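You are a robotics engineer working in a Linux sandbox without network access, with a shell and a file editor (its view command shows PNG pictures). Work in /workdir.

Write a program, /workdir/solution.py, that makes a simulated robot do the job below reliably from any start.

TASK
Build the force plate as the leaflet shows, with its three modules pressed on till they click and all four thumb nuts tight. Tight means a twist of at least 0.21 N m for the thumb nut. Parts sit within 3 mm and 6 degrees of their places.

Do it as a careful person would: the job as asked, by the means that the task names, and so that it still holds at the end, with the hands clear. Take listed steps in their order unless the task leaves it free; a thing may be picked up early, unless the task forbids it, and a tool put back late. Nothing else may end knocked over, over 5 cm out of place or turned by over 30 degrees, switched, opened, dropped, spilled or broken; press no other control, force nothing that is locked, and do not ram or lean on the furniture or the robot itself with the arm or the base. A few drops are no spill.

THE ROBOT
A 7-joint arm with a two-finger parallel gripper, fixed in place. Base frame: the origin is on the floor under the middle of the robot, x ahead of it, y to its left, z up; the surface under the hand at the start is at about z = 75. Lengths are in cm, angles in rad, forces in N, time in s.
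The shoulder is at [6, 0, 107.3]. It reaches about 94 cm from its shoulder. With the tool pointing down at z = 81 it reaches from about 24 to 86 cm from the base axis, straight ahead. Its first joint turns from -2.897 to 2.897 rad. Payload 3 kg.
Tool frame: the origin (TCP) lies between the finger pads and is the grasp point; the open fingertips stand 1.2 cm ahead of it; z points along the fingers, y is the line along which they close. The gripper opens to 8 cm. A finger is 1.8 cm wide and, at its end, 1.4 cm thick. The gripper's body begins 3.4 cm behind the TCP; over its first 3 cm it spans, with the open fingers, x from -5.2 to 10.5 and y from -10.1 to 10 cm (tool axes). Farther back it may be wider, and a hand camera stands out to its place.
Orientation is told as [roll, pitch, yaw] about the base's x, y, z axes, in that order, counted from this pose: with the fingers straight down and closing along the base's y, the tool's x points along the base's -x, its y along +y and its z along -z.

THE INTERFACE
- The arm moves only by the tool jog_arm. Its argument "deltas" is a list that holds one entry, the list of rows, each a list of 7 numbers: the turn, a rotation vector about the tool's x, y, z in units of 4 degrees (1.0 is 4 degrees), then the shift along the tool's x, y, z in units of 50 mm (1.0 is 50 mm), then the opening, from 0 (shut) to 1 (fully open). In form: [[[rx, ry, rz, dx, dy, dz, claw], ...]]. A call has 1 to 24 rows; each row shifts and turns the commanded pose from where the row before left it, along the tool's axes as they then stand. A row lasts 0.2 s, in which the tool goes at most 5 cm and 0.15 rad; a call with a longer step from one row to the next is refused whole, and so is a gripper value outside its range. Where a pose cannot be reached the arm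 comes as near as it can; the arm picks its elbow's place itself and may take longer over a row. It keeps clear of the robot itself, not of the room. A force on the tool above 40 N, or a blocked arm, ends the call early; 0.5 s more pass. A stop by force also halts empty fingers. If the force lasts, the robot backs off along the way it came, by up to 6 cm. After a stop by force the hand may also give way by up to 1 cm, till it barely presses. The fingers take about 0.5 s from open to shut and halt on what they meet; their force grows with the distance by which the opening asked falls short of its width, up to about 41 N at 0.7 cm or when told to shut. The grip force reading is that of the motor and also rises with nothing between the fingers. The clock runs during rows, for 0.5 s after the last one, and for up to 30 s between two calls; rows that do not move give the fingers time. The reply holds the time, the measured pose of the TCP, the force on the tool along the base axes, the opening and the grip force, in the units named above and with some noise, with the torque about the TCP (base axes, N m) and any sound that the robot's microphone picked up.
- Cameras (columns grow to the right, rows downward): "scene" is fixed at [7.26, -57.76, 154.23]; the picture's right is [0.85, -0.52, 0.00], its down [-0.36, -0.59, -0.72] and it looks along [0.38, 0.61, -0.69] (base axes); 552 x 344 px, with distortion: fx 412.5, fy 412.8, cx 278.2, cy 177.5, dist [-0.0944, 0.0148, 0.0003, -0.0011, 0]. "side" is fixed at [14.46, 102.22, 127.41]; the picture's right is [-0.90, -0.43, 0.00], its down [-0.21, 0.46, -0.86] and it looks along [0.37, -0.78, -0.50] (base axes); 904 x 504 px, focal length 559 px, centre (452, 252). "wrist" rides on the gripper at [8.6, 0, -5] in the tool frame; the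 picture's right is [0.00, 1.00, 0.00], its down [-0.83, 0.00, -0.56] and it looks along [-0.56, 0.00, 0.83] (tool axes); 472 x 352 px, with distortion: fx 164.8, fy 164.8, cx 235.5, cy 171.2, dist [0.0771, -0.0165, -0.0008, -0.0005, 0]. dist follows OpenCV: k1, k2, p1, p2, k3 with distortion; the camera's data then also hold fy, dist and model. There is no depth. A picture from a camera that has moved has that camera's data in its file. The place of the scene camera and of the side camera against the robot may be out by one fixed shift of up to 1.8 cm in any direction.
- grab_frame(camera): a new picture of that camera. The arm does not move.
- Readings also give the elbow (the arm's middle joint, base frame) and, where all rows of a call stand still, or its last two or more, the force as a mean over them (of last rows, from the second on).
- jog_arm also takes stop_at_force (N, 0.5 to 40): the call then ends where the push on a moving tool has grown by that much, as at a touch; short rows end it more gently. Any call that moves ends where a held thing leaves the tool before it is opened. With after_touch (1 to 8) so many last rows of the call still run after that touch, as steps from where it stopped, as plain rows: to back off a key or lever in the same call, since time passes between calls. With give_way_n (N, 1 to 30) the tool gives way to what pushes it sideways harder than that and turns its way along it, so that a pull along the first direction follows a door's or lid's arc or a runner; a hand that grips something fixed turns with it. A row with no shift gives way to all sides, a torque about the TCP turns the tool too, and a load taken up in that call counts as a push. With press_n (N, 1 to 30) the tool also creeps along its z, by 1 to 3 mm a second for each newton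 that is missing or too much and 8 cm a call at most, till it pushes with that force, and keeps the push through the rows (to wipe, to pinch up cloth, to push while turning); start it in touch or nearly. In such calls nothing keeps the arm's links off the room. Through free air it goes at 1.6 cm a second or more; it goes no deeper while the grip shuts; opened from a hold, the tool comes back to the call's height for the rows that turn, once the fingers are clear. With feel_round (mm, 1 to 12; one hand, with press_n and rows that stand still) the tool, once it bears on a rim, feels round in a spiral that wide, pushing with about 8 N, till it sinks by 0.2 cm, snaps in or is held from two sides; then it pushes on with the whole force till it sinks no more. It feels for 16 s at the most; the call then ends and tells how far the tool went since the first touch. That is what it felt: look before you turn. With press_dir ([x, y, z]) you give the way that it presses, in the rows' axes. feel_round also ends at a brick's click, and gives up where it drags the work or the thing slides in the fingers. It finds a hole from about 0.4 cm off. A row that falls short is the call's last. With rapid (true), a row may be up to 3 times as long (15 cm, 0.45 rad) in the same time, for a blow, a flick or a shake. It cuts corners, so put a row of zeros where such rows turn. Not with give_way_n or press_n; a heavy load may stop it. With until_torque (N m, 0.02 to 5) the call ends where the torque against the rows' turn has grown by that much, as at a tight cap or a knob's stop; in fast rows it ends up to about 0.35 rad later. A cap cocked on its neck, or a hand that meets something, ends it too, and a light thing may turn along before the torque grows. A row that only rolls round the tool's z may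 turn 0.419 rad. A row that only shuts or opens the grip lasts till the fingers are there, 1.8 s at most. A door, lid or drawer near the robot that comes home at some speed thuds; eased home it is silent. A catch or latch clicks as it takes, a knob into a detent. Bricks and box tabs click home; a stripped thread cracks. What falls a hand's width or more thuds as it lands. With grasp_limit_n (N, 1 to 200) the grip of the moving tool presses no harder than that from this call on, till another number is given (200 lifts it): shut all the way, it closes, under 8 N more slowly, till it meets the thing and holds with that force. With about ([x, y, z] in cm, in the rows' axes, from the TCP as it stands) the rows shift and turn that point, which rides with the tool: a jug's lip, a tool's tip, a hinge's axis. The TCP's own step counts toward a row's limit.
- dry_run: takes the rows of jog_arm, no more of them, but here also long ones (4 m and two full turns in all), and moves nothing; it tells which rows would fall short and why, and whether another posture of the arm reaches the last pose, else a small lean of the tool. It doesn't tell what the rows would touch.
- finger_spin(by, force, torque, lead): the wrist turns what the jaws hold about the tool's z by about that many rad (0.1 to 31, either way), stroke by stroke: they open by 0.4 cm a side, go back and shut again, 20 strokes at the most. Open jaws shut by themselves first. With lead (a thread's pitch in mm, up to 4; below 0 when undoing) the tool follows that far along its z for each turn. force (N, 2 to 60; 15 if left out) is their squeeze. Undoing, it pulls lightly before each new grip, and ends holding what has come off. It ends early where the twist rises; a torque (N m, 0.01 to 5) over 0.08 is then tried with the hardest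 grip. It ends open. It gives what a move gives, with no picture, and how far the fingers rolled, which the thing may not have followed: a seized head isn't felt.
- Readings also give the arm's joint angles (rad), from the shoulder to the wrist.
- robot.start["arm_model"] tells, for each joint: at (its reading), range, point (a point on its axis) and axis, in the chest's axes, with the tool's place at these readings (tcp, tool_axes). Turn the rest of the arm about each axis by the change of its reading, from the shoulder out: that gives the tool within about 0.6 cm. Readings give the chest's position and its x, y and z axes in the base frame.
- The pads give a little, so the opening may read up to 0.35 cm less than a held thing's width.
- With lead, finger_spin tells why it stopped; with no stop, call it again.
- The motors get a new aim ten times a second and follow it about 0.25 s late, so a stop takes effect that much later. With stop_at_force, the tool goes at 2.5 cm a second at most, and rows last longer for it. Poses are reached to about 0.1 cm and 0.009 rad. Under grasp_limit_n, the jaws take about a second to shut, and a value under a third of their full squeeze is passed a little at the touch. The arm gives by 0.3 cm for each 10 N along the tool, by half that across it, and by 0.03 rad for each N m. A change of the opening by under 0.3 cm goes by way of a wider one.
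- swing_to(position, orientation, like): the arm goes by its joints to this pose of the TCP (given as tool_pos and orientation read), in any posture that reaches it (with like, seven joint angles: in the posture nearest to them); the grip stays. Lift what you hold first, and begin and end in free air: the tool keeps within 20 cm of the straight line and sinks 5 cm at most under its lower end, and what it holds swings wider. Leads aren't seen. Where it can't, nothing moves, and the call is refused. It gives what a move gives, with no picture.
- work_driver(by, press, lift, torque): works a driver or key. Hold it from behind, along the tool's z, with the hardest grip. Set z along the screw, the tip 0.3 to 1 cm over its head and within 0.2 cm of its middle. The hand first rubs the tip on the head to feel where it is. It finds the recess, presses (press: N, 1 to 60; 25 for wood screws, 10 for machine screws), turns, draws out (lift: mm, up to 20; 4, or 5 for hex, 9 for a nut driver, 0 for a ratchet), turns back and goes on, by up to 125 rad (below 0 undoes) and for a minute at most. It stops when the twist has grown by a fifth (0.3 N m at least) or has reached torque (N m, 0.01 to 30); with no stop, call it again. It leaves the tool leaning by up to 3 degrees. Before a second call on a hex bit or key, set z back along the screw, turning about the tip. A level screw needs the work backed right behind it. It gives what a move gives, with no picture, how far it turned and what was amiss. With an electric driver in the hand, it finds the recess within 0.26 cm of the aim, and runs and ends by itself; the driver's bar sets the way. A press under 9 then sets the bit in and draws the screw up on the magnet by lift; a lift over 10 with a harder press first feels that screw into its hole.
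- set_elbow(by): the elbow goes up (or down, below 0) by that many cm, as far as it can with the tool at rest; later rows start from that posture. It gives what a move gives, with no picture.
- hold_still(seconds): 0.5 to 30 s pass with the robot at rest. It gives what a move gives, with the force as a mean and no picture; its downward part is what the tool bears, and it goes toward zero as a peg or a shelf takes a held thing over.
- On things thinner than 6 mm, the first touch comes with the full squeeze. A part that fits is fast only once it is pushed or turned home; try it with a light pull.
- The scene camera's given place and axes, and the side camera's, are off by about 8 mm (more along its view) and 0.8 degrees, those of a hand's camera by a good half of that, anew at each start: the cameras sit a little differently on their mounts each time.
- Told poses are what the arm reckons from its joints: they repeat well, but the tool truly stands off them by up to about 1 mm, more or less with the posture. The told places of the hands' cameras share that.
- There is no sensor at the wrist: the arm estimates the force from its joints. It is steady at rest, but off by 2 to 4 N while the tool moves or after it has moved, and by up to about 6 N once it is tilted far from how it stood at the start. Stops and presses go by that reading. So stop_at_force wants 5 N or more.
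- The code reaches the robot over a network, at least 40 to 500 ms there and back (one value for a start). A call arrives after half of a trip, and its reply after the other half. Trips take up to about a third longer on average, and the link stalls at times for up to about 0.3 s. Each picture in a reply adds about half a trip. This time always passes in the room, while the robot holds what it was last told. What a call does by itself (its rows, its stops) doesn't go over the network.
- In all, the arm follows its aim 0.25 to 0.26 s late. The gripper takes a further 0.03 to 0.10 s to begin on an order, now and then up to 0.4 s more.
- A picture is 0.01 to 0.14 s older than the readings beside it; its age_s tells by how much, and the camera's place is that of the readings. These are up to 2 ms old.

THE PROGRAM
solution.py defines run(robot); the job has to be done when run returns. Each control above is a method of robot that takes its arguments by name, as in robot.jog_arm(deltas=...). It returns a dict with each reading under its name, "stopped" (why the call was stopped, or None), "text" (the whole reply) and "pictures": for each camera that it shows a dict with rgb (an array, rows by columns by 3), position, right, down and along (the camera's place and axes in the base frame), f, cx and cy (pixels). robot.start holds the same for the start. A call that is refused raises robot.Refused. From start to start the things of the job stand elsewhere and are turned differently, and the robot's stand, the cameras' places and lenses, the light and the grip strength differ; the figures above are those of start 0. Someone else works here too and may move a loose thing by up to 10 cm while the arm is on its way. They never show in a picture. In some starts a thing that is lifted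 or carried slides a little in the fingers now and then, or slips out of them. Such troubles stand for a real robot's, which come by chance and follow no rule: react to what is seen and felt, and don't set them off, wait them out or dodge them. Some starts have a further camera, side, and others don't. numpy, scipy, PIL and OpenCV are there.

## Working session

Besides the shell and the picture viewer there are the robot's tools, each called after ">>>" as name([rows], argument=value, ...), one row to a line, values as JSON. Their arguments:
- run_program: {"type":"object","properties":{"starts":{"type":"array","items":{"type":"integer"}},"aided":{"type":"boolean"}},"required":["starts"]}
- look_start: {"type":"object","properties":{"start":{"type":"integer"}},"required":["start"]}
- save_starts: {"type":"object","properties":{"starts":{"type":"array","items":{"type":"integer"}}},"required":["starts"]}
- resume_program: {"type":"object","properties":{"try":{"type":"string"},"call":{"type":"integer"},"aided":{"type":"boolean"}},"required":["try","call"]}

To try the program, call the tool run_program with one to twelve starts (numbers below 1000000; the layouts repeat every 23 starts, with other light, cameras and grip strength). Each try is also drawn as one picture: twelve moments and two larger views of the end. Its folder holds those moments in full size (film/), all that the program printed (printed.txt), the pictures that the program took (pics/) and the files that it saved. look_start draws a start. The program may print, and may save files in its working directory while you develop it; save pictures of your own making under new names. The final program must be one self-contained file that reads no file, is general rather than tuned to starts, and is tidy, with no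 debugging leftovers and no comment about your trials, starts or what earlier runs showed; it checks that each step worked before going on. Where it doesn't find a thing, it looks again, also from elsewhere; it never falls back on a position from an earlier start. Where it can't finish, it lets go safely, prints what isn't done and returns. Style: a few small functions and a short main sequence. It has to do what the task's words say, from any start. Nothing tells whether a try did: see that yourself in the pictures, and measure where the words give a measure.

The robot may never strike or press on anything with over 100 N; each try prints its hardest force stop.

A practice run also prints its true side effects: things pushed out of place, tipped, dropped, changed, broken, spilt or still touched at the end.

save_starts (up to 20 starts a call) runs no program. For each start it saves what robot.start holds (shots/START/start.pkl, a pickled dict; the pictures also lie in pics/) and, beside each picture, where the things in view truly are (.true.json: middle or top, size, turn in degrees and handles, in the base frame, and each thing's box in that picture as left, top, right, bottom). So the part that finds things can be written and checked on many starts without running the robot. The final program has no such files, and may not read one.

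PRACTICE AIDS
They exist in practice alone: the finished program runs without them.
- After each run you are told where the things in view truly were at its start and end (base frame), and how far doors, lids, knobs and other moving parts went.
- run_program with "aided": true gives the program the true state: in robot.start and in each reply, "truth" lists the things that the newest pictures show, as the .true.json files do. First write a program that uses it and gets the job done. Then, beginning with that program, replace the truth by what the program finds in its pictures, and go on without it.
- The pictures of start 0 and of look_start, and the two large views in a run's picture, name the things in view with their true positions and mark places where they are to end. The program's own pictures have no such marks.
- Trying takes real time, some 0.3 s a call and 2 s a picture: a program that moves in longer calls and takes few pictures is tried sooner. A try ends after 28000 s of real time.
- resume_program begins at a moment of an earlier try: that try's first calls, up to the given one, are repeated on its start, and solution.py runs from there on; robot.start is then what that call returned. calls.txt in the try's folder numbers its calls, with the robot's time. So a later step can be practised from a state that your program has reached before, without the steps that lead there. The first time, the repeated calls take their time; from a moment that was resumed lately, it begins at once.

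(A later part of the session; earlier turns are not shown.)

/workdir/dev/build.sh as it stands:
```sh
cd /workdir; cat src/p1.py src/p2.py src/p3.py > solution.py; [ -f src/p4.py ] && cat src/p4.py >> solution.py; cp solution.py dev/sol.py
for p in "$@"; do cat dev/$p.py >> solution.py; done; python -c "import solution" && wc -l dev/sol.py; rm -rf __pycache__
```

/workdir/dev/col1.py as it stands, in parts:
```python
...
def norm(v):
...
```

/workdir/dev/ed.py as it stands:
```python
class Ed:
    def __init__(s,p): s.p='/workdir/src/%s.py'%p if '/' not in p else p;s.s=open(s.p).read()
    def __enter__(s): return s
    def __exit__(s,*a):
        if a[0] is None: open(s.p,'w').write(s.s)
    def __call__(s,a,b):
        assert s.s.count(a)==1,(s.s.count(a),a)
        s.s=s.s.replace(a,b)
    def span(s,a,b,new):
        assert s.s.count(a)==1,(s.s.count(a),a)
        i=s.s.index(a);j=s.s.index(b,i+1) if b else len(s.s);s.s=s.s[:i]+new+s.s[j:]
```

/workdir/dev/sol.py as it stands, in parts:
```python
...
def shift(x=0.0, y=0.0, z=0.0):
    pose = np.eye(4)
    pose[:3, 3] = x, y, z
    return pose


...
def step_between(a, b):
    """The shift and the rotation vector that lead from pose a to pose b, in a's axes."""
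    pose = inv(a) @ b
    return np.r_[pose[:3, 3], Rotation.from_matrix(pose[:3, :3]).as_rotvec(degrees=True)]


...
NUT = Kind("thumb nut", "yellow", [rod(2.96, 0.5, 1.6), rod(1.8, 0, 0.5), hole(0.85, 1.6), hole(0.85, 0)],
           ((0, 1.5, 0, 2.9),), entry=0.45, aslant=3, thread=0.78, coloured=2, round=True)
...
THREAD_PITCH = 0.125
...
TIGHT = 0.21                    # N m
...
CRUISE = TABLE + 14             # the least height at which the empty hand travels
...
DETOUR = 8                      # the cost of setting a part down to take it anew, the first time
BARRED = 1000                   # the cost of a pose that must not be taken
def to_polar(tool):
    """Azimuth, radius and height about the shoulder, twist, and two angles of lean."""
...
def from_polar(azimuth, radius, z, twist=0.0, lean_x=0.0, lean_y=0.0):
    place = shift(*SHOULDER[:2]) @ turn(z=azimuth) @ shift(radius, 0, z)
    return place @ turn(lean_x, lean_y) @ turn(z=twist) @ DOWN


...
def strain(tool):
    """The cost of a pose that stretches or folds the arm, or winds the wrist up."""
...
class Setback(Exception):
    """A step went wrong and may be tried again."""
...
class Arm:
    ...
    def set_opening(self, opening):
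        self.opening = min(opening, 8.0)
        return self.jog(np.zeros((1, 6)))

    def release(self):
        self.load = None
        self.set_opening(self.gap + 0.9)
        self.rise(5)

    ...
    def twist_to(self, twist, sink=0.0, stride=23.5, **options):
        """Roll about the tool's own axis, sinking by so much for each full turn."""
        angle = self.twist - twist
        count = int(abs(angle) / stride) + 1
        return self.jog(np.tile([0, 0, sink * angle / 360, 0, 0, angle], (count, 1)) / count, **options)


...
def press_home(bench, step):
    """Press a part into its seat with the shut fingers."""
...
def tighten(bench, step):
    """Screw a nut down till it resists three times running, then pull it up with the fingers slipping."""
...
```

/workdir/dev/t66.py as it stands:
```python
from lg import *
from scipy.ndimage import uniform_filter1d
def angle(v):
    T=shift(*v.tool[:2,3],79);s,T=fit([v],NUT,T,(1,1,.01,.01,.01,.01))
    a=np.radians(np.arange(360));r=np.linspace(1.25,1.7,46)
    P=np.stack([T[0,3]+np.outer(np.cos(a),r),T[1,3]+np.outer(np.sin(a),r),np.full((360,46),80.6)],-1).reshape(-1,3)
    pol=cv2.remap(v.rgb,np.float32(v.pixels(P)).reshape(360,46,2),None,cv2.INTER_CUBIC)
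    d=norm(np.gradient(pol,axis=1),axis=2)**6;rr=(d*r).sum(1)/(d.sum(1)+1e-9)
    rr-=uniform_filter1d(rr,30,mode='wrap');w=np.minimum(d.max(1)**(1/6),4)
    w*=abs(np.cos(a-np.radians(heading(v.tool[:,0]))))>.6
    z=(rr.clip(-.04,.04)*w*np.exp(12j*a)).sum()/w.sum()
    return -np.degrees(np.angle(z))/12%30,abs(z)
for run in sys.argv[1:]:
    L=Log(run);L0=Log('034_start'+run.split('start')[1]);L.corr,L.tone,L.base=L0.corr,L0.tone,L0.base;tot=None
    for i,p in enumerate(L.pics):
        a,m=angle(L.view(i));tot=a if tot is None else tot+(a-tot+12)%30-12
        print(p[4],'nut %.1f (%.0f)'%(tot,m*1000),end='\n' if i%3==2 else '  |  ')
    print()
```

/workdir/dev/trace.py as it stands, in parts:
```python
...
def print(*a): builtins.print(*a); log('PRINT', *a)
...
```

```bash
cd /workdir; cat > dev/t69.py <<'E'
import re,sys,ast
f=sys.argv[1]; lo,hi=int(sys.argv[2]),int(sys.argv[3])
prev=None
for i,l in enumerate(open(f),1):
    if not lo<=i<=hi: continue
    m=re.match(r" #(\d+) (\d+) (\{.*?\})? ([\d.]+) (\[.*?\]) (\[.*?\]) F (\[.*?\]) T (\[.*?\]) g ([\d.]+) ([\d.]+) q (\[.*?\]) (.*)\(",l)
    if not m:
        if not l.startswith(' #') and not l.startswith('  '): print(l[:110].rstrip())
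        continue
    n,rows,opt,t,p,o,F,T,g,gf,q,st=m.groups(); p,o,F,T=map(ast.literal_eval,(p,o,F,T))
    if float(gf)>10 or st.strip():
        d=((prev[2]-o[2])*57.3+60)%360-60 if prev else 0
        print(n,'U' if opt and 'until' in opt else ('c' if rows=='1' else 'p'),'%4.0f'%d,p,'F',F,'Tz',T[2],'g',g,st.strip()[:60])
    prev=o
E
python dev/t69.py runs/041_start123/out.txt 375 760 | cut -c1-130
```

```text
HOST deck plate [0.9] [0.04, -0.01, 0.0, 0.02, -0.0, -0.09]
PROUD thumb nut 0.63 [0.91, 0.91]
TIGHTEN 6 thumb nut t 418.0 real 582 call 266
272 c    0 [43.51, 30.37, 80.92] F [1.1, -2.3, -1.6] Tz -0.08 g 2.89 
273 U  270 [43.2, 30.41, 80.83] F [-10.2, -2.3, 2.2] Tz -0.18 g 2.89 
277 c    0 [43.44, 30.33, 80.93] F [-0.6, -2.4, -2.6] Tz -0.16 g 2.89 
278 U  270 [43.24, 30.34, 80.83] F [-7.6, -3.0, 2.8] Tz -0.3 g 2.89 
282 c   -0 [43.45, 30.31, 80.86] F [-3.2, 3.1, -1.8] Tz -0.09 g 2.89 
283 U  270 [43.23, 30.36, 80.76] F [-11.3, -0.5, 1.2] Tz -0.07 g 2.89 
287 c    0 [43.51, 30.37, 80.83] F [-2.7, 2.4, -1.6] Tz -0.09 g 2.89 
288 U  270 [43.23, 30.4, 80.73] F [-10.9, 0.1, 1.3] Tz -0.31 g 2.89 
292 c    0 [43.44, 30.32, 80.92] F [-1.8, 1.2, 0.1] Tz -0.19 g 2.89 
293 U  271 [43.24, 30.35, 80.84] F [-7.1, 1.0, 0.1] Tz -0.15 g 2.89 
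297 c    0 [43.42, 30.3, 80.85] F [-1.9, 1.2, -2.7] Tz -0.07 g 2.89 
298 U  270 [43.27, 30.31, 80.78] F [-6.3, 3.3, 1.1] Tz -0.11 g 2.89 
302 c    0 [43.5, 30.36, 80.79] F [-1.5, 1.2, -1.7] Tz -0.06 g 2.89 
303 U  270 [43.24, 30.38, 80.7] F [-12.8, 4.3, 2.0] Tz -0.29 g 2.89 
307 c    0 [43.53, 30.35, 80.8] F [-3.3, 2.5, -1.6] Tz -0.26 g 2.89 
308 U  180 [43.47, 30.33, 80.67] F [-1.3, 0.7, -1.5] Tz 0.05 g 2.89 stopped in row 12: the torque grew by the amount asked
312 c   -0 [43.47, 30.32, 80.87] F [-0.7, 0.0, -1.1] Tz -0.08 g 2.89 
313 U   90 [43.32, 30.28, 80.91] F [-2.0, 0.0, -1.1] Tz -0.05 g 2.89 stopped in row 6: the torque grew by the amount asked
318 c   -0 [43.42, 30.3, 80.9] F [-0.7, -0.9, -2.7] Tz 0.01 g 2.89 
319 U   95 [43.31, 30.25, 80.79] F [-3.5, 2.0, -1.1] Tz -0.04 g 2.93 stopped in row 7: the torque grew by the amount asked
323 c   -0 [43.35, 30.19, 80.9] F [-2.9, -0.2, -2.3] Tz -0.01 g 3.31 stopped in row 1: the force on the tool passed its limit at 
PRINT thumb nut: it has left its stud; trying again
PUT_BACK 6  t 534.6 real 965 call 325
HOST deck plate [0.87] [-0.06, -0.02, 0.01, 0.01, 0.0, -0.07]
PROUD thumb nut -0.13 [0.9, 0.37]
HOST deck plate [0.88] [0.01, -0.01, 0.01, 0.02, 0.0, 0.02]
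PROUD thumb nut -0.11 [0.9, 0.38]
TIGHTEN 6 thumb nut t 541.5 real 972 call 332
338 c   -0 [43.42, 30.33, 80.95] F [-1.5, 1.2, -0.3] Tz -0.02 g 2.89 
339 U   65 [43.35, 30.23, 80.9] F [-3.7, 0.7, -3.9] Tz -0.05 g 2.93 stopped in row 5: the torque grew by the amount asked
343 c    0 [43.38, 30.2, 80.85] F [-4.7, -6.8, -1.5] Tz 0.05 g 2.89 
344 U  206 [43.39, 30.06, 80.77] F [-3.4, -8.0, -0.5] Tz 0.11 g 2.89 
348 c    0 [43.38, 30.39, 80.91] F [-2.1, 1.2, -4.0] Tz -0.11 g 2.89 
349 U   68 [43.46, 30.13, 80.89] F [-0.3, -0.2, -1.6] Tz -0.08 g 2.93 stopped in row 6: the torque grew by the amount asked
353 c    0 [43.34, 30.22, 80.84] F [-2.7, -3.3, 0.5] Tz -0.09 g 2.93 
354 U   33 [43.25, 30.21, 80.8] F [-2.3, 0.7, -2.7] Tz -0.25 g 2.96 stopped in row 3: the torque grew by the amount asked
358 c   -0 [43.2, 30.23, 80.82] F [-6.7, -1.1, -0.9] Tz -0.16 g 2.93 
359 U  169 [43.33, 30.1, 80.75] F [-5.4, -7.0, -0.3] Tz 0.17 g 2.89 
363 c   -0 [43.48, 30.52, 80.9] F [-2.1, 1.5, -1.1] Tz -0.28 g 2.89 
364 U   48 [43.66, 30.21, 80.86] F [-3.0, 0.2, -1.0] Tz 0.01 g 2.96 stopped in row 4: the torque grew by the amount asked
368 c    0 [43.36, 30.25, 80.86] F [-3.1, -3.8, 0.9] Tz -0.03 g 2.93 
369 U   78 [43.16, 30.24, 80.78] F [-3.4, 0.8, -0.7] Tz 0.08 g 2.89 stopped in row 7: the torque grew by the amount asked
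373 c   -0 [43.15, 30.42, 80.83] F [-10.8, 1.7, -2.2] Tz 0.02 g 2.89 
374 U  145 [43.28, 30.13, 80.76] F [-8.5, -7.6, 0.8] Tz -0.12 g 2.89 
378 c    0 [43.28, 30.36, 80.8] F [-3.2, 1.5, 0.0] Tz 0.03 g 2.89 
379 U  110 [43.18, 30.08, 80.72] F [-0.1, 2.0, -2.5] Tz -0.19 g 2.96 stopped in row 9: the torque grew by the amount asked
383 c   -0 [43.11, 30.31, 80.74] F [-9.4, -1.2, 0.3] Tz -0.05 g 2.96 
384 U  161 [43.27, 30.1, 80.81] F [-6.1, -9.2, -1.4] Tz -0.16 g 2.89 
388 c    0 [43.35, 30.48, 80.92] F [-2.8, 1.7, -0.8] Tz -0.12 g 2.89 
389 U  165 [43.22, 30.46, 80.78] F [-3.2, 0.0, -3.0] Tz 0.07 g 2.93 stopped in row 12: the force on the tool passed its limit at
393 c    0 [43.21, 30.5, 80.91] F [-7.9, 3.0, -1.6] Tz -0.02 g 2.93 
394 U   22 [43.3, 30.46, 80.9] F [-2.2, -2.4, -2.6] Tz 0.01 g 2.93 stopped in row 3: the torque grew by the amount asked
399 c    0 [43.26, 30.47, 80.9] F [-5.0, 2.9, -0.8] Tz -0.22 g 2.89 
400 U   36 [43.43, 30.34, 80.88] F [-2.3, 1.0, -4.3] Tz 0.1 g 2.89 stopped in row 3: the torque grew by the amount asked
404 c   -0 [43.43, 30.35, 80.87] F [-4.1, 1.2, -3.6] Tz 0.07 g 2.89 
405 U  235 [43.26, 30.12, 80.77] F [-4.4, -7.6, 0.2] Tz -0.07 g 2.89 
409 c    0 [43.28, 30.53, 80.94] F [-4.8, 3.6, -0.2] Tz -0.33 g 2.89 
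410 U   46 [43.44, 30.31, 80.92] F [-2.7, 0.2, -1.8] Tz -0.03 g 2.96 stopped in row 4: the torque grew by the amount asked
414 c    0 [43.37, 30.32, 80.93] F [-4.9, -3.7, -1.1] Tz -0.04 g 2.93 
415 U   86 [43.08, 30.37, 80.77] F [-4.0, 1.1, -0.2] Tz -0.15 g 2.93 stopped in row 7: the torque grew by the amount asked
419 c   -0 [43.07, 30.37, 80.89] F [-9.3, -0.8, 1.6] Tz -0.04 g 2.93 
420 U  138 [43.26, 30.09, 80.76] F [-5.3, -5.7, -1.8] Tz -0.08 g 2.89 
424 c    0 [43.3, 30.58, 80.9] F [-3.4, 5.6, -2.9] Tz -0.29 g 2.89 
425 U  131 [43.04, 30.43, 80.74] F [-2.6, 3.4, -2.9] Tz 0.03 g 2.93 stopped in row 10: the torque grew by the amount asked
429 c   -0 [42.99, 30.33, 80.76] F [-12.2, -0.6, -2.7] Tz 0.02 g 2.93 
430 U  139 [43.28, 30.03, 80.72] F [-6.1, -6.2, 1.0] Tz -0.19 g 2.89 
434 c    0 [43.25, 30.57, 80.87] F [-5.8, 3.9, -2.3] Tz -0.3 g 2.89 
435 U  100 [43.12, 30.13, 80.73] F [-4.5, 2.5, -0.6] Tz 0.06 g 2.93 stopped in row 8: the torque grew by the amount asked
439 c   -0 [43.12, 30.12, 80.8] F [-10.4, -3.3, -2.3] Tz -0.15 g 2.93 
440 U   51 [42.95, 30.35, 80.69] F [0.4, -0.2, -1.5] Tz -0.14 g 2.89 stopped in row 5: the force on the tool passed its limit at 
444 c   -0 [42.99, 30.5, 80.88] F [-13.2, 3.4, 0.1] Tz -0.2 g 2.89 
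445 U  118 [43.29, 29.95, 80.75] F [-5.4, -8.2, 0.0] Tz -0.09 g 2.93 
449 c    0 [43.22, 30.61, 80.79] F [-5.6, 4.2, -1.9] Tz -0.15 g 2.89 
450 U   71 [43.82, 29.83, 80.75] F [10.4, -4.1, -2.7] Tz -0.11 g 2.85 stopped in row 6: the torque grew by the amount asked
454 c    0 [42.98, 30.55, 80.9] F [-2.1, -1.9, -1.2] Tz -0.13 g 3.34 stopped in row 1: the force on the tool passed its limit at 
PRINT thumb nut: it has left its stud; trying again
PUT_BACK 6  t 735.8 real 1299 call 456
HOST deck plate [0.79] [-0.15, -0.3, 0.03, 0.0, -0.02, 0.64]
PROUD thumb nut -0.12 [0.83, 0.53]
HOST deck plate [0.8] [0.01, -0.0, 0.04, 0.0, -0.03, 0.06]
PROUD thumb nut -0.12 [0.82, 0.52]
TIGHTEN 6 thumb nut t 742.8 real 1306 call 463
469 c    0 [43.01, 30.51, 80.89] F [-0.2, -1.8, -3.8] Tz -0.23 g 2.89 
470 U   39 [43.01, 30.4, 80.9] F [-5.1, -1.3, -2.3] Tz -0.2 g 2.89 stopped in row 3: the torque grew by the amount asked
474 c    0 [43.03, 30.37, 80.86] F [-2.6, -2.3, -1.5] Tz -0.24 g 2.89 
475 U  231 [42.92, 30.31, 80.76] F [-5.5, -4.7, -0.5] Tz -0.02 g 2.93 
479 c    0 [42.95, 30.49, 80.85] F [-1.8, 1.1, -2.3] Tz -0.23 g 2.89 
480 U   14 [42.99, 30.47, 80.87] F [-1.7, 1.7, -2.6] Tz -0.07 g 2.93 stopped in row 3: the torque grew by the amount asked
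484 c    0 [42.99, 30.47, 80.87] F [-3.5, 1.9, -2.4] Tz -0.2 g 2.93 
485 U  121 [42.82, 30.4, 80.75] F [-2.7, -2.2, -1.0] Tz 0.03 g 2.93 stopped in row 10: the torque grew by the amount asked
489 c   -0 [42.81, 30.55, 80.86] F [-7.3, 0.1, 0.1] Tz 0.14 g 2.93 
490 U  136 [42.92, 30.29, 80.83] F [-3.3, -7.8, -1.4] Tz -0.06 g 2.93 
494 c   -0 [42.95, 30.55, 80.89] F [-1.6, 1.7, -1.3] Tz -0.12 g 2.89 
495 U   42 [43.02, 30.41, 80.85] F [-2.1, 1.3, -1.8] Tz -0.05 g 2.93 stopped in row 4: the torque grew by the amount asked
499 c    0 [42.99, 30.4, 80.87] F [-0.3, 0.1, -0.9] Tz -0.21 g 2.93 
500 U   59 [42.8, 30.43, 80.77] F [-2.6, -1.0, -2.0] Tz 0.0 g 2.93 stopped in row 6: the torque grew by the amount asked
504 c   -0 [42.84, 30.29, 80.9] F [-5.1, -3.4, -0.4] Tz -0.04 g 2.89 
505 U   75 [42.82, 30.45, 80.83] F [-2.0, -0.1, -2.2] Tz -0.1 g 2.93 stopped in row 6: the force on the tool passed its limit at 
509 c    0 [42.9, 30.53, 80.91] F [-4.5, 2.3, -1.9] Tz -0.18 g 2.93 
510 U   94 [42.88, 30.24, 80.79] F [-4.2, -6.0, -0.1] Tz -0.06 g 2.93 
514 c    0 [43.03, 30.65, 80.87] F [-3.1, 1.3, -4.4] Tz -0.26 g 2.89 
515 U   45 [43.07, 30.4, 80.86] F [-2.6, -3.0, 0.5] Tz -0.01 g 2.96 stopped in row 5: the torque grew by the amount asked
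519 c    0 [43.01, 30.4, 80.81] F [-0.5, -4.3, 0.1] Tz -0.06 g 2.93 
520 U   51 [42.79, 30.33, 80.8] F [-2.2, 2.5, -1.9] Tz -0.02 g 2.89 stopped in row 4: the torque grew by the amount asked
524 c   -0 [42.8, 30.27, 80.86] F [-6.6, -1.2, -2.8] Tz -0.09 g 2.89 
525 U   70 [42.79, 30.56, 80.78] F [-0.5, 0.9, -2.3] Tz -0.18 g 2.96 stopped in row 5: the torque grew by the amount asked
529 c   -0 [42.78, 30.61, 80.9] F [-4.9, 5.0, -0.3] Tz -0.27 g 2.93 
530 U  105 [42.86, 30.21, 80.85] F [-3.2, -6.3, 0.8] Tz -0.14 g 2.93 
534 c    0 [42.98, 30.69, 80.91] F [-4.2, 0.5, -1.9] Tz -0.18 g 2.89 
535 U   39 [43.3, 30.45, 80.9] F [-0.5, 0.0, -3.2] Tz -0.05 g 2.89 stopped in row 3: the torque grew by the amount asked
539 c   -0 [42.92, 30.45, 80.9] F [-1.7, 0.4, -2.6] Tz -0.07 g 2.89 
540 U  154 [42.88, 30.56, 80.81] F [-0.9, 2.6, -1.6] Tz -0.03 g 2.93 stopped in row 12: the torque grew by the amount asked
545 c    0 [42.84, 30.6, 80.86] F [-5.6, 6.0, -0.8] Tz -0.39 g 2.89 
546 U  222 [43.13, 30.44, 80.79] F [1.0, -1.3, -1.0] Tz -0.03 g 2.93 stopped in row 16: the torque grew by the amount asked
551 c    0 [42.81, 30.58, 80.9] F [-3.2, 1.4, -1.6] Tz -0.18 g 2.93 
552 U  155 [42.66, 30.53, 80.73] F [-2.5, -0.6, -2.2] Tz -0.12 g 2.89 stopped in row 12: the force on the tool passed its limit at
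556 c   -0 [42.66, 30.58, 80.87] F [-9.7, 2.4, -2.3] Tz -0.05 g 2.89 
557 U  115 [42.86, 30.19, 80.82] F [-6.6, -4.6, -2.8] Tz -0.03 g 2.93 
561 c    0 [42.81, 30.64, 80.88] F [-5.0, 1.7, -1.7] Tz -0.19 g 2.93 
562 U   75 [42.97, 30.2, 80.83] F [-3.0, 2.6, -1.8] Tz -0.09 g 2.93 stopped in row 6: the torque grew by the amount asked
566 c    0 [42.85, 30.29, 80.88] F [-6.6, -2.5, -3.1] Tz 0.01 g 2.93 
567 U  196 [42.86, 30.18, 80.69] F [-4.9, -7.0, -2.1] Tz 0.02 g 2.93 
571 c    0 [42.73, 30.61, 80.82] F [-6.3, 4.4, -3.3] Tz -0.35 g 2.93 
572 U   98 [42.79, 30.18, 80.79] F [-2.7, 0.6, -2.2] Tz -0.12 g 2.89 stopped in row 8: the force on the tool passed its limit at 
576 c   -0 [42.69, 30.31, 80.83] F [-8.8, -3.8, -1.2] Tz -0.19 g 2.89 
577 U   36 [42.55, 30.42, 80.78] F [-2.3, 1.1, -2.4] Tz 0.05 g 2.93 stopped in row 4: the torque grew by the amount asked
581 c   -0 [42.55, 30.48, 80.83] F [-11.8, 1.3, -0.7] Tz -0.14 g 2.93 
582 U   54 [42.81, 30.65, 80.79] F [-0.3, 0.4, -3.2] Tz 0.17 g 2.89 stopped in row 5: the torque grew by the amount asked
587 c    0 [42.77, 30.65, 80.85] F [-5.6, 4.0, -3.0] Tz -0.18 g 2.93 
588 p   89 [43.18, 29.73, 80.82] F [0.5, -18.0, -0.9] Tz 0.13 g 2.89 
592 c    0 [42.3, 30.8, 80.82] F [-11.8, -11.9, -1.5] Tz -0.28 g 2.96 
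593 p   90 [43.18, 31.15, 80.99] F [9.1, -1.1, -3.1] Tz -0.07 g 2.89 
597 c    0 [42.52, 30.55, 80.89] F [-0.1, 2.4, -1.7] Tz -0.25 g 2.93 
598 p   90 [42.53, 30.44, 80.86] F [-5.0, -5.1, -2.1] Tz -0.27 g 2.96 
HOST deck plate [0.78] [-0.24, -0.33, 0.03, 0.01, -0.04, 0.64]
PROUD thumb nut -0.05 [0.92, 0.35]
MOUNT 7 thumb nut t 942.4 real 1562 call 602
EXAMINE thumb nut [ 40.  -11.3  75.8] real 1562
STUDY thumb nut 5 score 0.78 [40.05, -11.21, 75.04] [0.0, 0.0, 140.0] low 0.04
FOUND thumb nut [40.05, -11.21, 75.04] [0.0, 0.0, 140.0]
APPROACH 7 thumb nut t 964.0 real 1583 call 617
PLAN thumb nut 127 cost 0.0 [-18.2, 35.8, 76.5, 38.3, -0.0, -0.0] open 4.5
```

```bash
cd /workdir; cat dev/t65.py; cd dev; python t65.py 041 | cut -c1-200; cd ..; for f in runs/03[34]*/out.txt runs/041*/out.txt; do grep -B1 "^TIGHTEN" $f | grep PROUD | awk '{printf "%s ", $4}'; echo; done | head -40
```

```text
from lg import *
R=[]
for run in sum((runs(a) for a in sys.argv[1:]),[]):
    txt=open(f'../runs/{run}/out.txt').read();o=[];g=0
    for part in txt.split('\nTIGHTEN')[1:]:
        ls=[l for l in re.split(r'\n(?:PROUD|PRINT)',part)[0].split('\n') if ' F [' in l]
        yaw=[eval(re.search(r'(\[[^]]*\]) F ',l)[1])[2] for l in ls]
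        st=[(np.degrees(yaw[i-1]-yaw[i]+.3)%360-17.2,'stopped' in l) for i,l in enumerate(ls) if 'until_torque' in l]
        if not st: continue
        g=max(float(re.search(r' g \S+ (\S+)',l)[1]) for l in ls)
        o.append(','.join('%.0f%s'%(a,'' if s else 'n') for a,s in st[7:]))
    R.append((g,run,' | '.join(o)))
for r in sorted(R):print(*r)
22.5 041_start123 180,90,95 | 145n,110,161n,165,22,36,235n,46,86,138n,131,139n,100,51,118n,71 | 75,94n,45,51,70,105n,39,154,222,155,115n,75,196n,98,36,54 | 119,151n,64,3,27 | 196,270n,86,184n,123,78 |
22.7 041_start130 130,4,30 | 121,72,9 | 107,36,127n,84,60,37 | 270n,270n,270n,270n | 270n,244,151,119n,122,120,270
25.6 041_start127 147,123n,270n,90,33,85,59,93 | 198,167,103n,270n,172 | 270n,270n,194,137,133n | 170,63,53
26.5 041_start125 119,1,0 | 120,2,24 | 104,2,-0 | 109,1,2
27.5 041_start122 133,2,64 | 114,2,34 | 95,6,28 | 102,4,4
28.5 041_start129 99,6,2 | 85,14,4 | 97,4,89,12,2 | 117,2,1
29.4 041_start128 99,15,5 | 129,92,8,-0 | 138,3,3 | 173,2,1
30.5 041_start121 101,5,6 | 157,113n,126,145n,9,29,2 | 270n,112,119,1,52 | 270n,113,5,3
35.4 041_start124 270n,120,9,3 | 104n,270n,125,-0,-0 | 271n,271n,97,40,2 | 271n,104,3,2
36.5 041_start126 103,2,3 | 129,3,1 | 96,3,4 | 124,0,2
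37.4 041_start131 122,2,2 | 118,1,2 | 270n,271n,88,151,10,23 | 270n,106,7,1
0.7 0.71 0.61 0.61 
0.71 0.66 0.6 0.6 
0.74 0.76 0.65 0.66 
0.74 0.79 0.69 0.67 
0.74 0.7 0.61 0.57 
0.7 0.78 0.68 0.7 
0.62 0.59 0.69 0.69 
0.72 0.73 0.68 0.7 
0.68 0.79 0.82 0.62 
0.61 0.67 0.59 0.6 
0.69 0.69 0.62 0.65 
0.72 0.68 0.56 0.62 
0.69 0.69 0.68 0.77 
0.73 0.76 0.68 0.71 
0.65 0.69 0.68 0.67 
0.67 0.59 0.62 0.65 
0.65 0.6 0.64 0.66 
0.65 0.66 0.63 0.62 
0.63 0.62 0.57 0.65 
0.68 0.67 0.62 0.65 
0.68 0.68 0.66 0.65 
0.75 0.75 0.72 0.75 
0.62 0.66 0.63 0.62 
0.68 0.68 0.67 0.73 
0.8 0.69 0.64 0.66 
0.65 0.63 0.6 0.62 
0.63 -0.11 -0.12 0.66 0.68 0.69 
0.75 0.66 0.63 0.61 
0.81 0.65 0.61 0.63 
0.7 0.69 0.61 0.62 
0.8 0.81 0.75 0.77 
0.72 0.78 0.67 0.69 
0.68 0.65 0.61 0.58 
0.7 0.66 0.6 0.65 -0.03 
0.58 0.68 0.65 0.66 
```

```bash
cd /workdir/dev; sed -e 's/st\[7:\]/st/' -e "s/' | '.join(o)/'\\\\n    '+'\\\\n    '.join(o)/" t65.py > t65b.py; python t65b.py 041 | grep -A5 -E "130|127|124|131" | cut -c1-200; grep -n "^TIGHTEN" ../runs/041_start13[01]/out.txt
```

```text
    65,206n,68,33,169n,48,78,145n,110,161n,165,22,36,235n,46,86,138n,131,139n,100,51,118n,71
    39,231n,14,121,136n,42,59,75,94n,45,51,70,105n,39,154,222,155,115n,75,196n,98,36,54
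    270n,270n,270n,270n,271n,271n,270n,119,151n,64,3,27
    270n,270n,270n,270n,270n,270n,270n,196,270n,86,184n,123,78
    270n,270n,270n,270n,270n,270n,270n,219,10,187,48,178,151,77,76
22.7 041_start130 
    270n,270n,271n,271n,271n,270n,270n,130,4,30
    270n,270n,270n,270n,271n,270n,270n,121,72,9
    270n,270n,271n,271n,270n,271n,270n,107,36,127n,84,60,37
    270n,270n,270n,271n,270n,270n,270n,270n,270n,270n,270n
    270n,270n,270n,122,147n,270n,242,270n,244,151,119n,122,120,270
25.6 041_start127 
    270n,270n,270n,270n,270n,270n,270n,147,123n,270n,90,33,85,59,93
    270n,270n,270n,270n,270n,270n,270n,198,167,103n,270n,172
    271n,270n,271n,270n,270n,270n,270n,270n,270n,194,137,133n
    270n,270n,270n,270n,270n,270n,270n,170,63,53
26.5 041_start125 
--
35.4 041_start124 
    270n,270n,270n,270n,271n,127,143n,270n,120,9,3
    66,204n,270n,270n,270n,270n,166,104n,270n,125,-0,-0
    271n,270n,271n,145,90,35,235n,271n,271n,97,40,2
    270n,270n,271n,271n,40,230n,270n,271n,104,3,2
36.5 041_start126 
    270n,270n,270n,271n,270n,270n,271n,103,2,3
--
    270n,270n,270n,270n,270n,270n,270n,124,0,2
37.4 041_start131 
    270n,270n,271n,270n,270n,270n,270n,122,2,2
    271n,270n,270n,270n,270n,270n,271n,118,1,2
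    270n,81,190n,199,205,100,171n,270n,271n,88,151,10,23
    270n,161,109n,270n,270n,270n,271n,270n,106,7,1
../runs/041_start130/out.txt:311:TIGHTEN 6 thumb nut t 298.4 real 429 call 207
../runs/041_start130/out.txt:421:TIGHTEN 7 thumb nut t 446.2 real 875 call 298
../runs/041_start130/out.txt:560:TIGHTEN 8 thumb nut t 630.6 real 1202 call 409
../runs/041_start130/out.txt:689:TIGHTEN 9 thumb nut t 803.7 real 1484 call 519
../runs/041_start130/out.txt:782:TIGHTEN 9 thumb nut t 962.9 real 1783 call 604
../runs/041_start131/out.txt:424:TIGHTEN 6 thumb nut t 448.9 real 683 call 298
../runs/041_start131/out.txt:545:TIGHTEN 7 thumb nut t 611.3 real 1133 call 400
../runs/041_start131/out.txt:655:TIGHTEN 8 thumb nut t 762.9 real 1399 call 491
../runs/041_start131/out.txt:783:TIGHTEN 9 thumb nut t 929.3 real 1682 call 600
```

```bash
cd /workdir/dev; cat probe3.py; cat nutpics.py; cat skip.py; cat t68.py | head -60
```

```text
def run(robot):
    robot = Spy(robot); arm = Arm(robot); rng = np.random.default_rng(1)
    az, rad = to_polar(arm.tool)[:2]
    over = lambda tw, h=1.9: from_polar(az, rad, 79 + h, tw)
    def pic(tag=''):
        _tag[0] = tag; robot.grab_frame(camera='wrist')
    def stroke(tag, angle, stride=16, **kw):
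        arm.follow([over(arm.twist)], speed=6); arm.set_opening(0); t = arm.twist
        s = arm.twist_to(max(t - angle, -90), 0, stride, **kw); arm.set_opening(3.8)
        if tag: pic('%s%.0f' % (tag, t - arm.twist) if s else tag)
    stroke('', 40 if arm.tool[1, 3] > 50 else 140)
    for trial in range(6):
        arm.twist_to(rng.uniform(150, 180))
        stroke('\nU', 150, until_torque=.26)
        for _ in range(2): stroke('u', 80, until_torque=.26)
        for _ in range(3):
            if arm.twist < 20: arm.twist_to(rng.uniform(150, 180))
            stroke('P', rng.uniform(85, 94), 23.5)
        if arm.twist > 90: arm.twist_to(60)
        stroke('', -75)

_stroke = stroke
def stroke(arm, place, arc, angle, **k):
    r = _stroke(arm, place, arc, angle, **k)
    if r[1] or angle == 90:
        old = _tag[0]; _tag[0] = 'NUT%s%s' % ('P' if angle == 90 else 'u', '%.0f' % r[0] if r[1] else ''); arm.robot.grab_frame(camera='wrist'); _tag[0] = old
    return r

_mount = mount; _fails = []
def mount(bench, step):
    try: _mount(bench, step)
    except (Setback, Missing) as e:
        print('FAILED', len(bench.built), step.kind.name, e)
        _fails.append(step)
        if step.kind is DECK or len(_fails) > 3: raise Setback('too many failures')
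        with suppress(Setback): put_back(bench)
import sys
args=sys.argv[1:];sys.argv=sys.argv[:1]
from t66 import *
for run in runs(args[0]):
    L=Log(run);txt=open(f'../runs/{run}/out.txt').read();g=np.percentile([float(x) for x in re.findall(r' g 2\.[89]\d* (\S+)',txt)],70);print(run,round(g),end=': ');tot=None
    for i,p in enumerate(L.pics):
        if not p[4].startswith('NUT'):
            if tot is not None: print('|',end=' ')
            tot=None;continue
        a,m=angle(L.view(i))
        if tot is None: tot=a0=a
        tot+=(a-tot+12)%30-12;print('%s:%.0f%s'%(p[4][3:],tot-a0,'?'*bool(m<.005)),end=' ')
    print()
```

```bash
cd /workdir/dev; rm -rf src041; cp -r ../src src041; cat > /tmp/e.py <<'E'
from ed import Ed
with Ed('p4') as e:
    e('''def stroke(arm, place, arc, angle, **options):''','''def feel_centre(arm, place):
    """Correct the polar position of a gripped nut by how far it draws the hand along the closing line."""
    tool = from_polar(*place, arm.twist)
    place[:2] = to_polar(tool @ shift(y=step_between(tool, arm.tool)[1]))[:2]


def stroke(arm, place, arc, angle, **options):''')
    e('''    arm.set_opening(0)
    if abs(arm.gap - NUT.grips[0][3]) > 0.3:
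        arm.release()
        raise Setback("it has left its stud")
    stopped = arm.twist_to(max(start - angle, arc[0]), **options)
''','''    if arm.set_opening(0):      # a stop by force halts the fingers
        arm.set_opening(0)
    if abs(arm.gap - NUT.grips[0][3]) > 0.3:
        arm.release()
        raise Setback("it has left its stud")
    feel_centre(arm, place)
    stopped = arm.twist_to(max(start - angle, arc[0]), **options)
    if not stopped:
        feel_centre(arm, place)
''')
    e('def tighten(bench, step):','def tighten(bench, step, height):')
    e('''    turns_left, stops, resisted = NUT.thread / THREAD_PITCH, 0, False
    while turns_left > -1.5 and stops < 3:
        angle, stopped = stroke(arm, place, arc, 360, sink=THREAD_PITCH, stride=16, until_torque=TIGHT + 0.05)
        turns_left -= max(angle, 20) / 360
        stops = stops * (angle < 75) + 1 if stopped and turns_left < 2 else 0
''','''    turns_left, stops, resisted = min(height + 0.2, NUT.thread) / THREAD_PITCH, 0, False
    while turns_left > -1 and stops < 3:
        limits = {"stride": 16, "until_torque": TIGHT} if turns_left < 1.5 else {}
        angle, stopped = stroke(arm, place, arc, 360, sink=THREAD_PITCH, **limits)
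        turns_left -= max(angle, 20) / 360
        stops = stops * (angle < 75) + 1 if stopped and turns_left < 1.1 else 0
''')
    e('''        (tighten if kind.thread else press_home)(bench, step)
''','''        if kind.thread:
            tighten(bench, step, height)
        else:
            press_home(bench, step)
''')
with Ed('p3') as e:
    e('''        grasp.cost += 5 * sum(norm((grasp.tool - tool)''','''        grasp.cost += DETOUR * (strain(shift(z=CRUISE - grasp.tool[2, 3]) @ grasp.tool) >= BARRED)
        grasp.cost += 5 * sum(norm((grasp.tool - tool)''')
E
PYTHONPATH=. python /tmp/e.py; bash build.sh trace skip nutpics; cat > t70.py <<'E'
from sol import *
for r in (24,26,27.4,29,30,32,36,45,60,70,78,84):
    print(r, end=': ')
    for ly in (-50,-40,-30,-20,-10,0,10,20,30,40,50):
        t=from_polar(0,r,76.5,30,0,ly); a,b=strain(t),strain(shift(z=CRUISE-76.5)@t)
        print('%4s'%('X' if a>=BARRED else '%.0f%s'%(a,'*'*int(b>=BARRED))),end=' ')
    print()
E
python t70.py; grep -n "def step_between" -A8 sol.py
```

```text
1662 dev/sol.py
24:    X    X    X    X    X    X    X    1    0    0    0 
26:    X    X    X    X    X    X    3    0    0    0    0 
27.4:    X    X    X    X    X   5*    2    0    0    0    0 
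29:    X    X    X    X    X   3*    1    0    0    0    0 
30:    X    X    X    X   8*    2    0    0    0    0    0 
32:    X    X    X    X   5*    1    0    0    0    0    0 
36:    X    X    X    X    2    0    0    0    0    0    0 
45:    X    X    X    3    0    0    0    0    0    0    0 
60:    X    X    3    0    0    0    0    0    0    0    3 
70:    X    3    1    0    0    0    0    1    X    X    X 
78:    4    1    0    0    0    1    X    X    X    X    X 
84:    2    0    0    1    X    X    X    X    X    X    X 
42:def step_between(a, b):
43-    """The shift and the rotation vector that lead from pose a to pose b, in a's axes."""
44-    pose = inv(a) @ b
45-    return np.r_[pose[:3, 3], Rotation.from_matrix(pose[:3, :3]).as_rotvec(degrees=True)]
46-
47-
48-def apply(pose, points):
49-    return np.asarray(points) @ pose[:3, :3].T + pose[:3, 3]
50-
```

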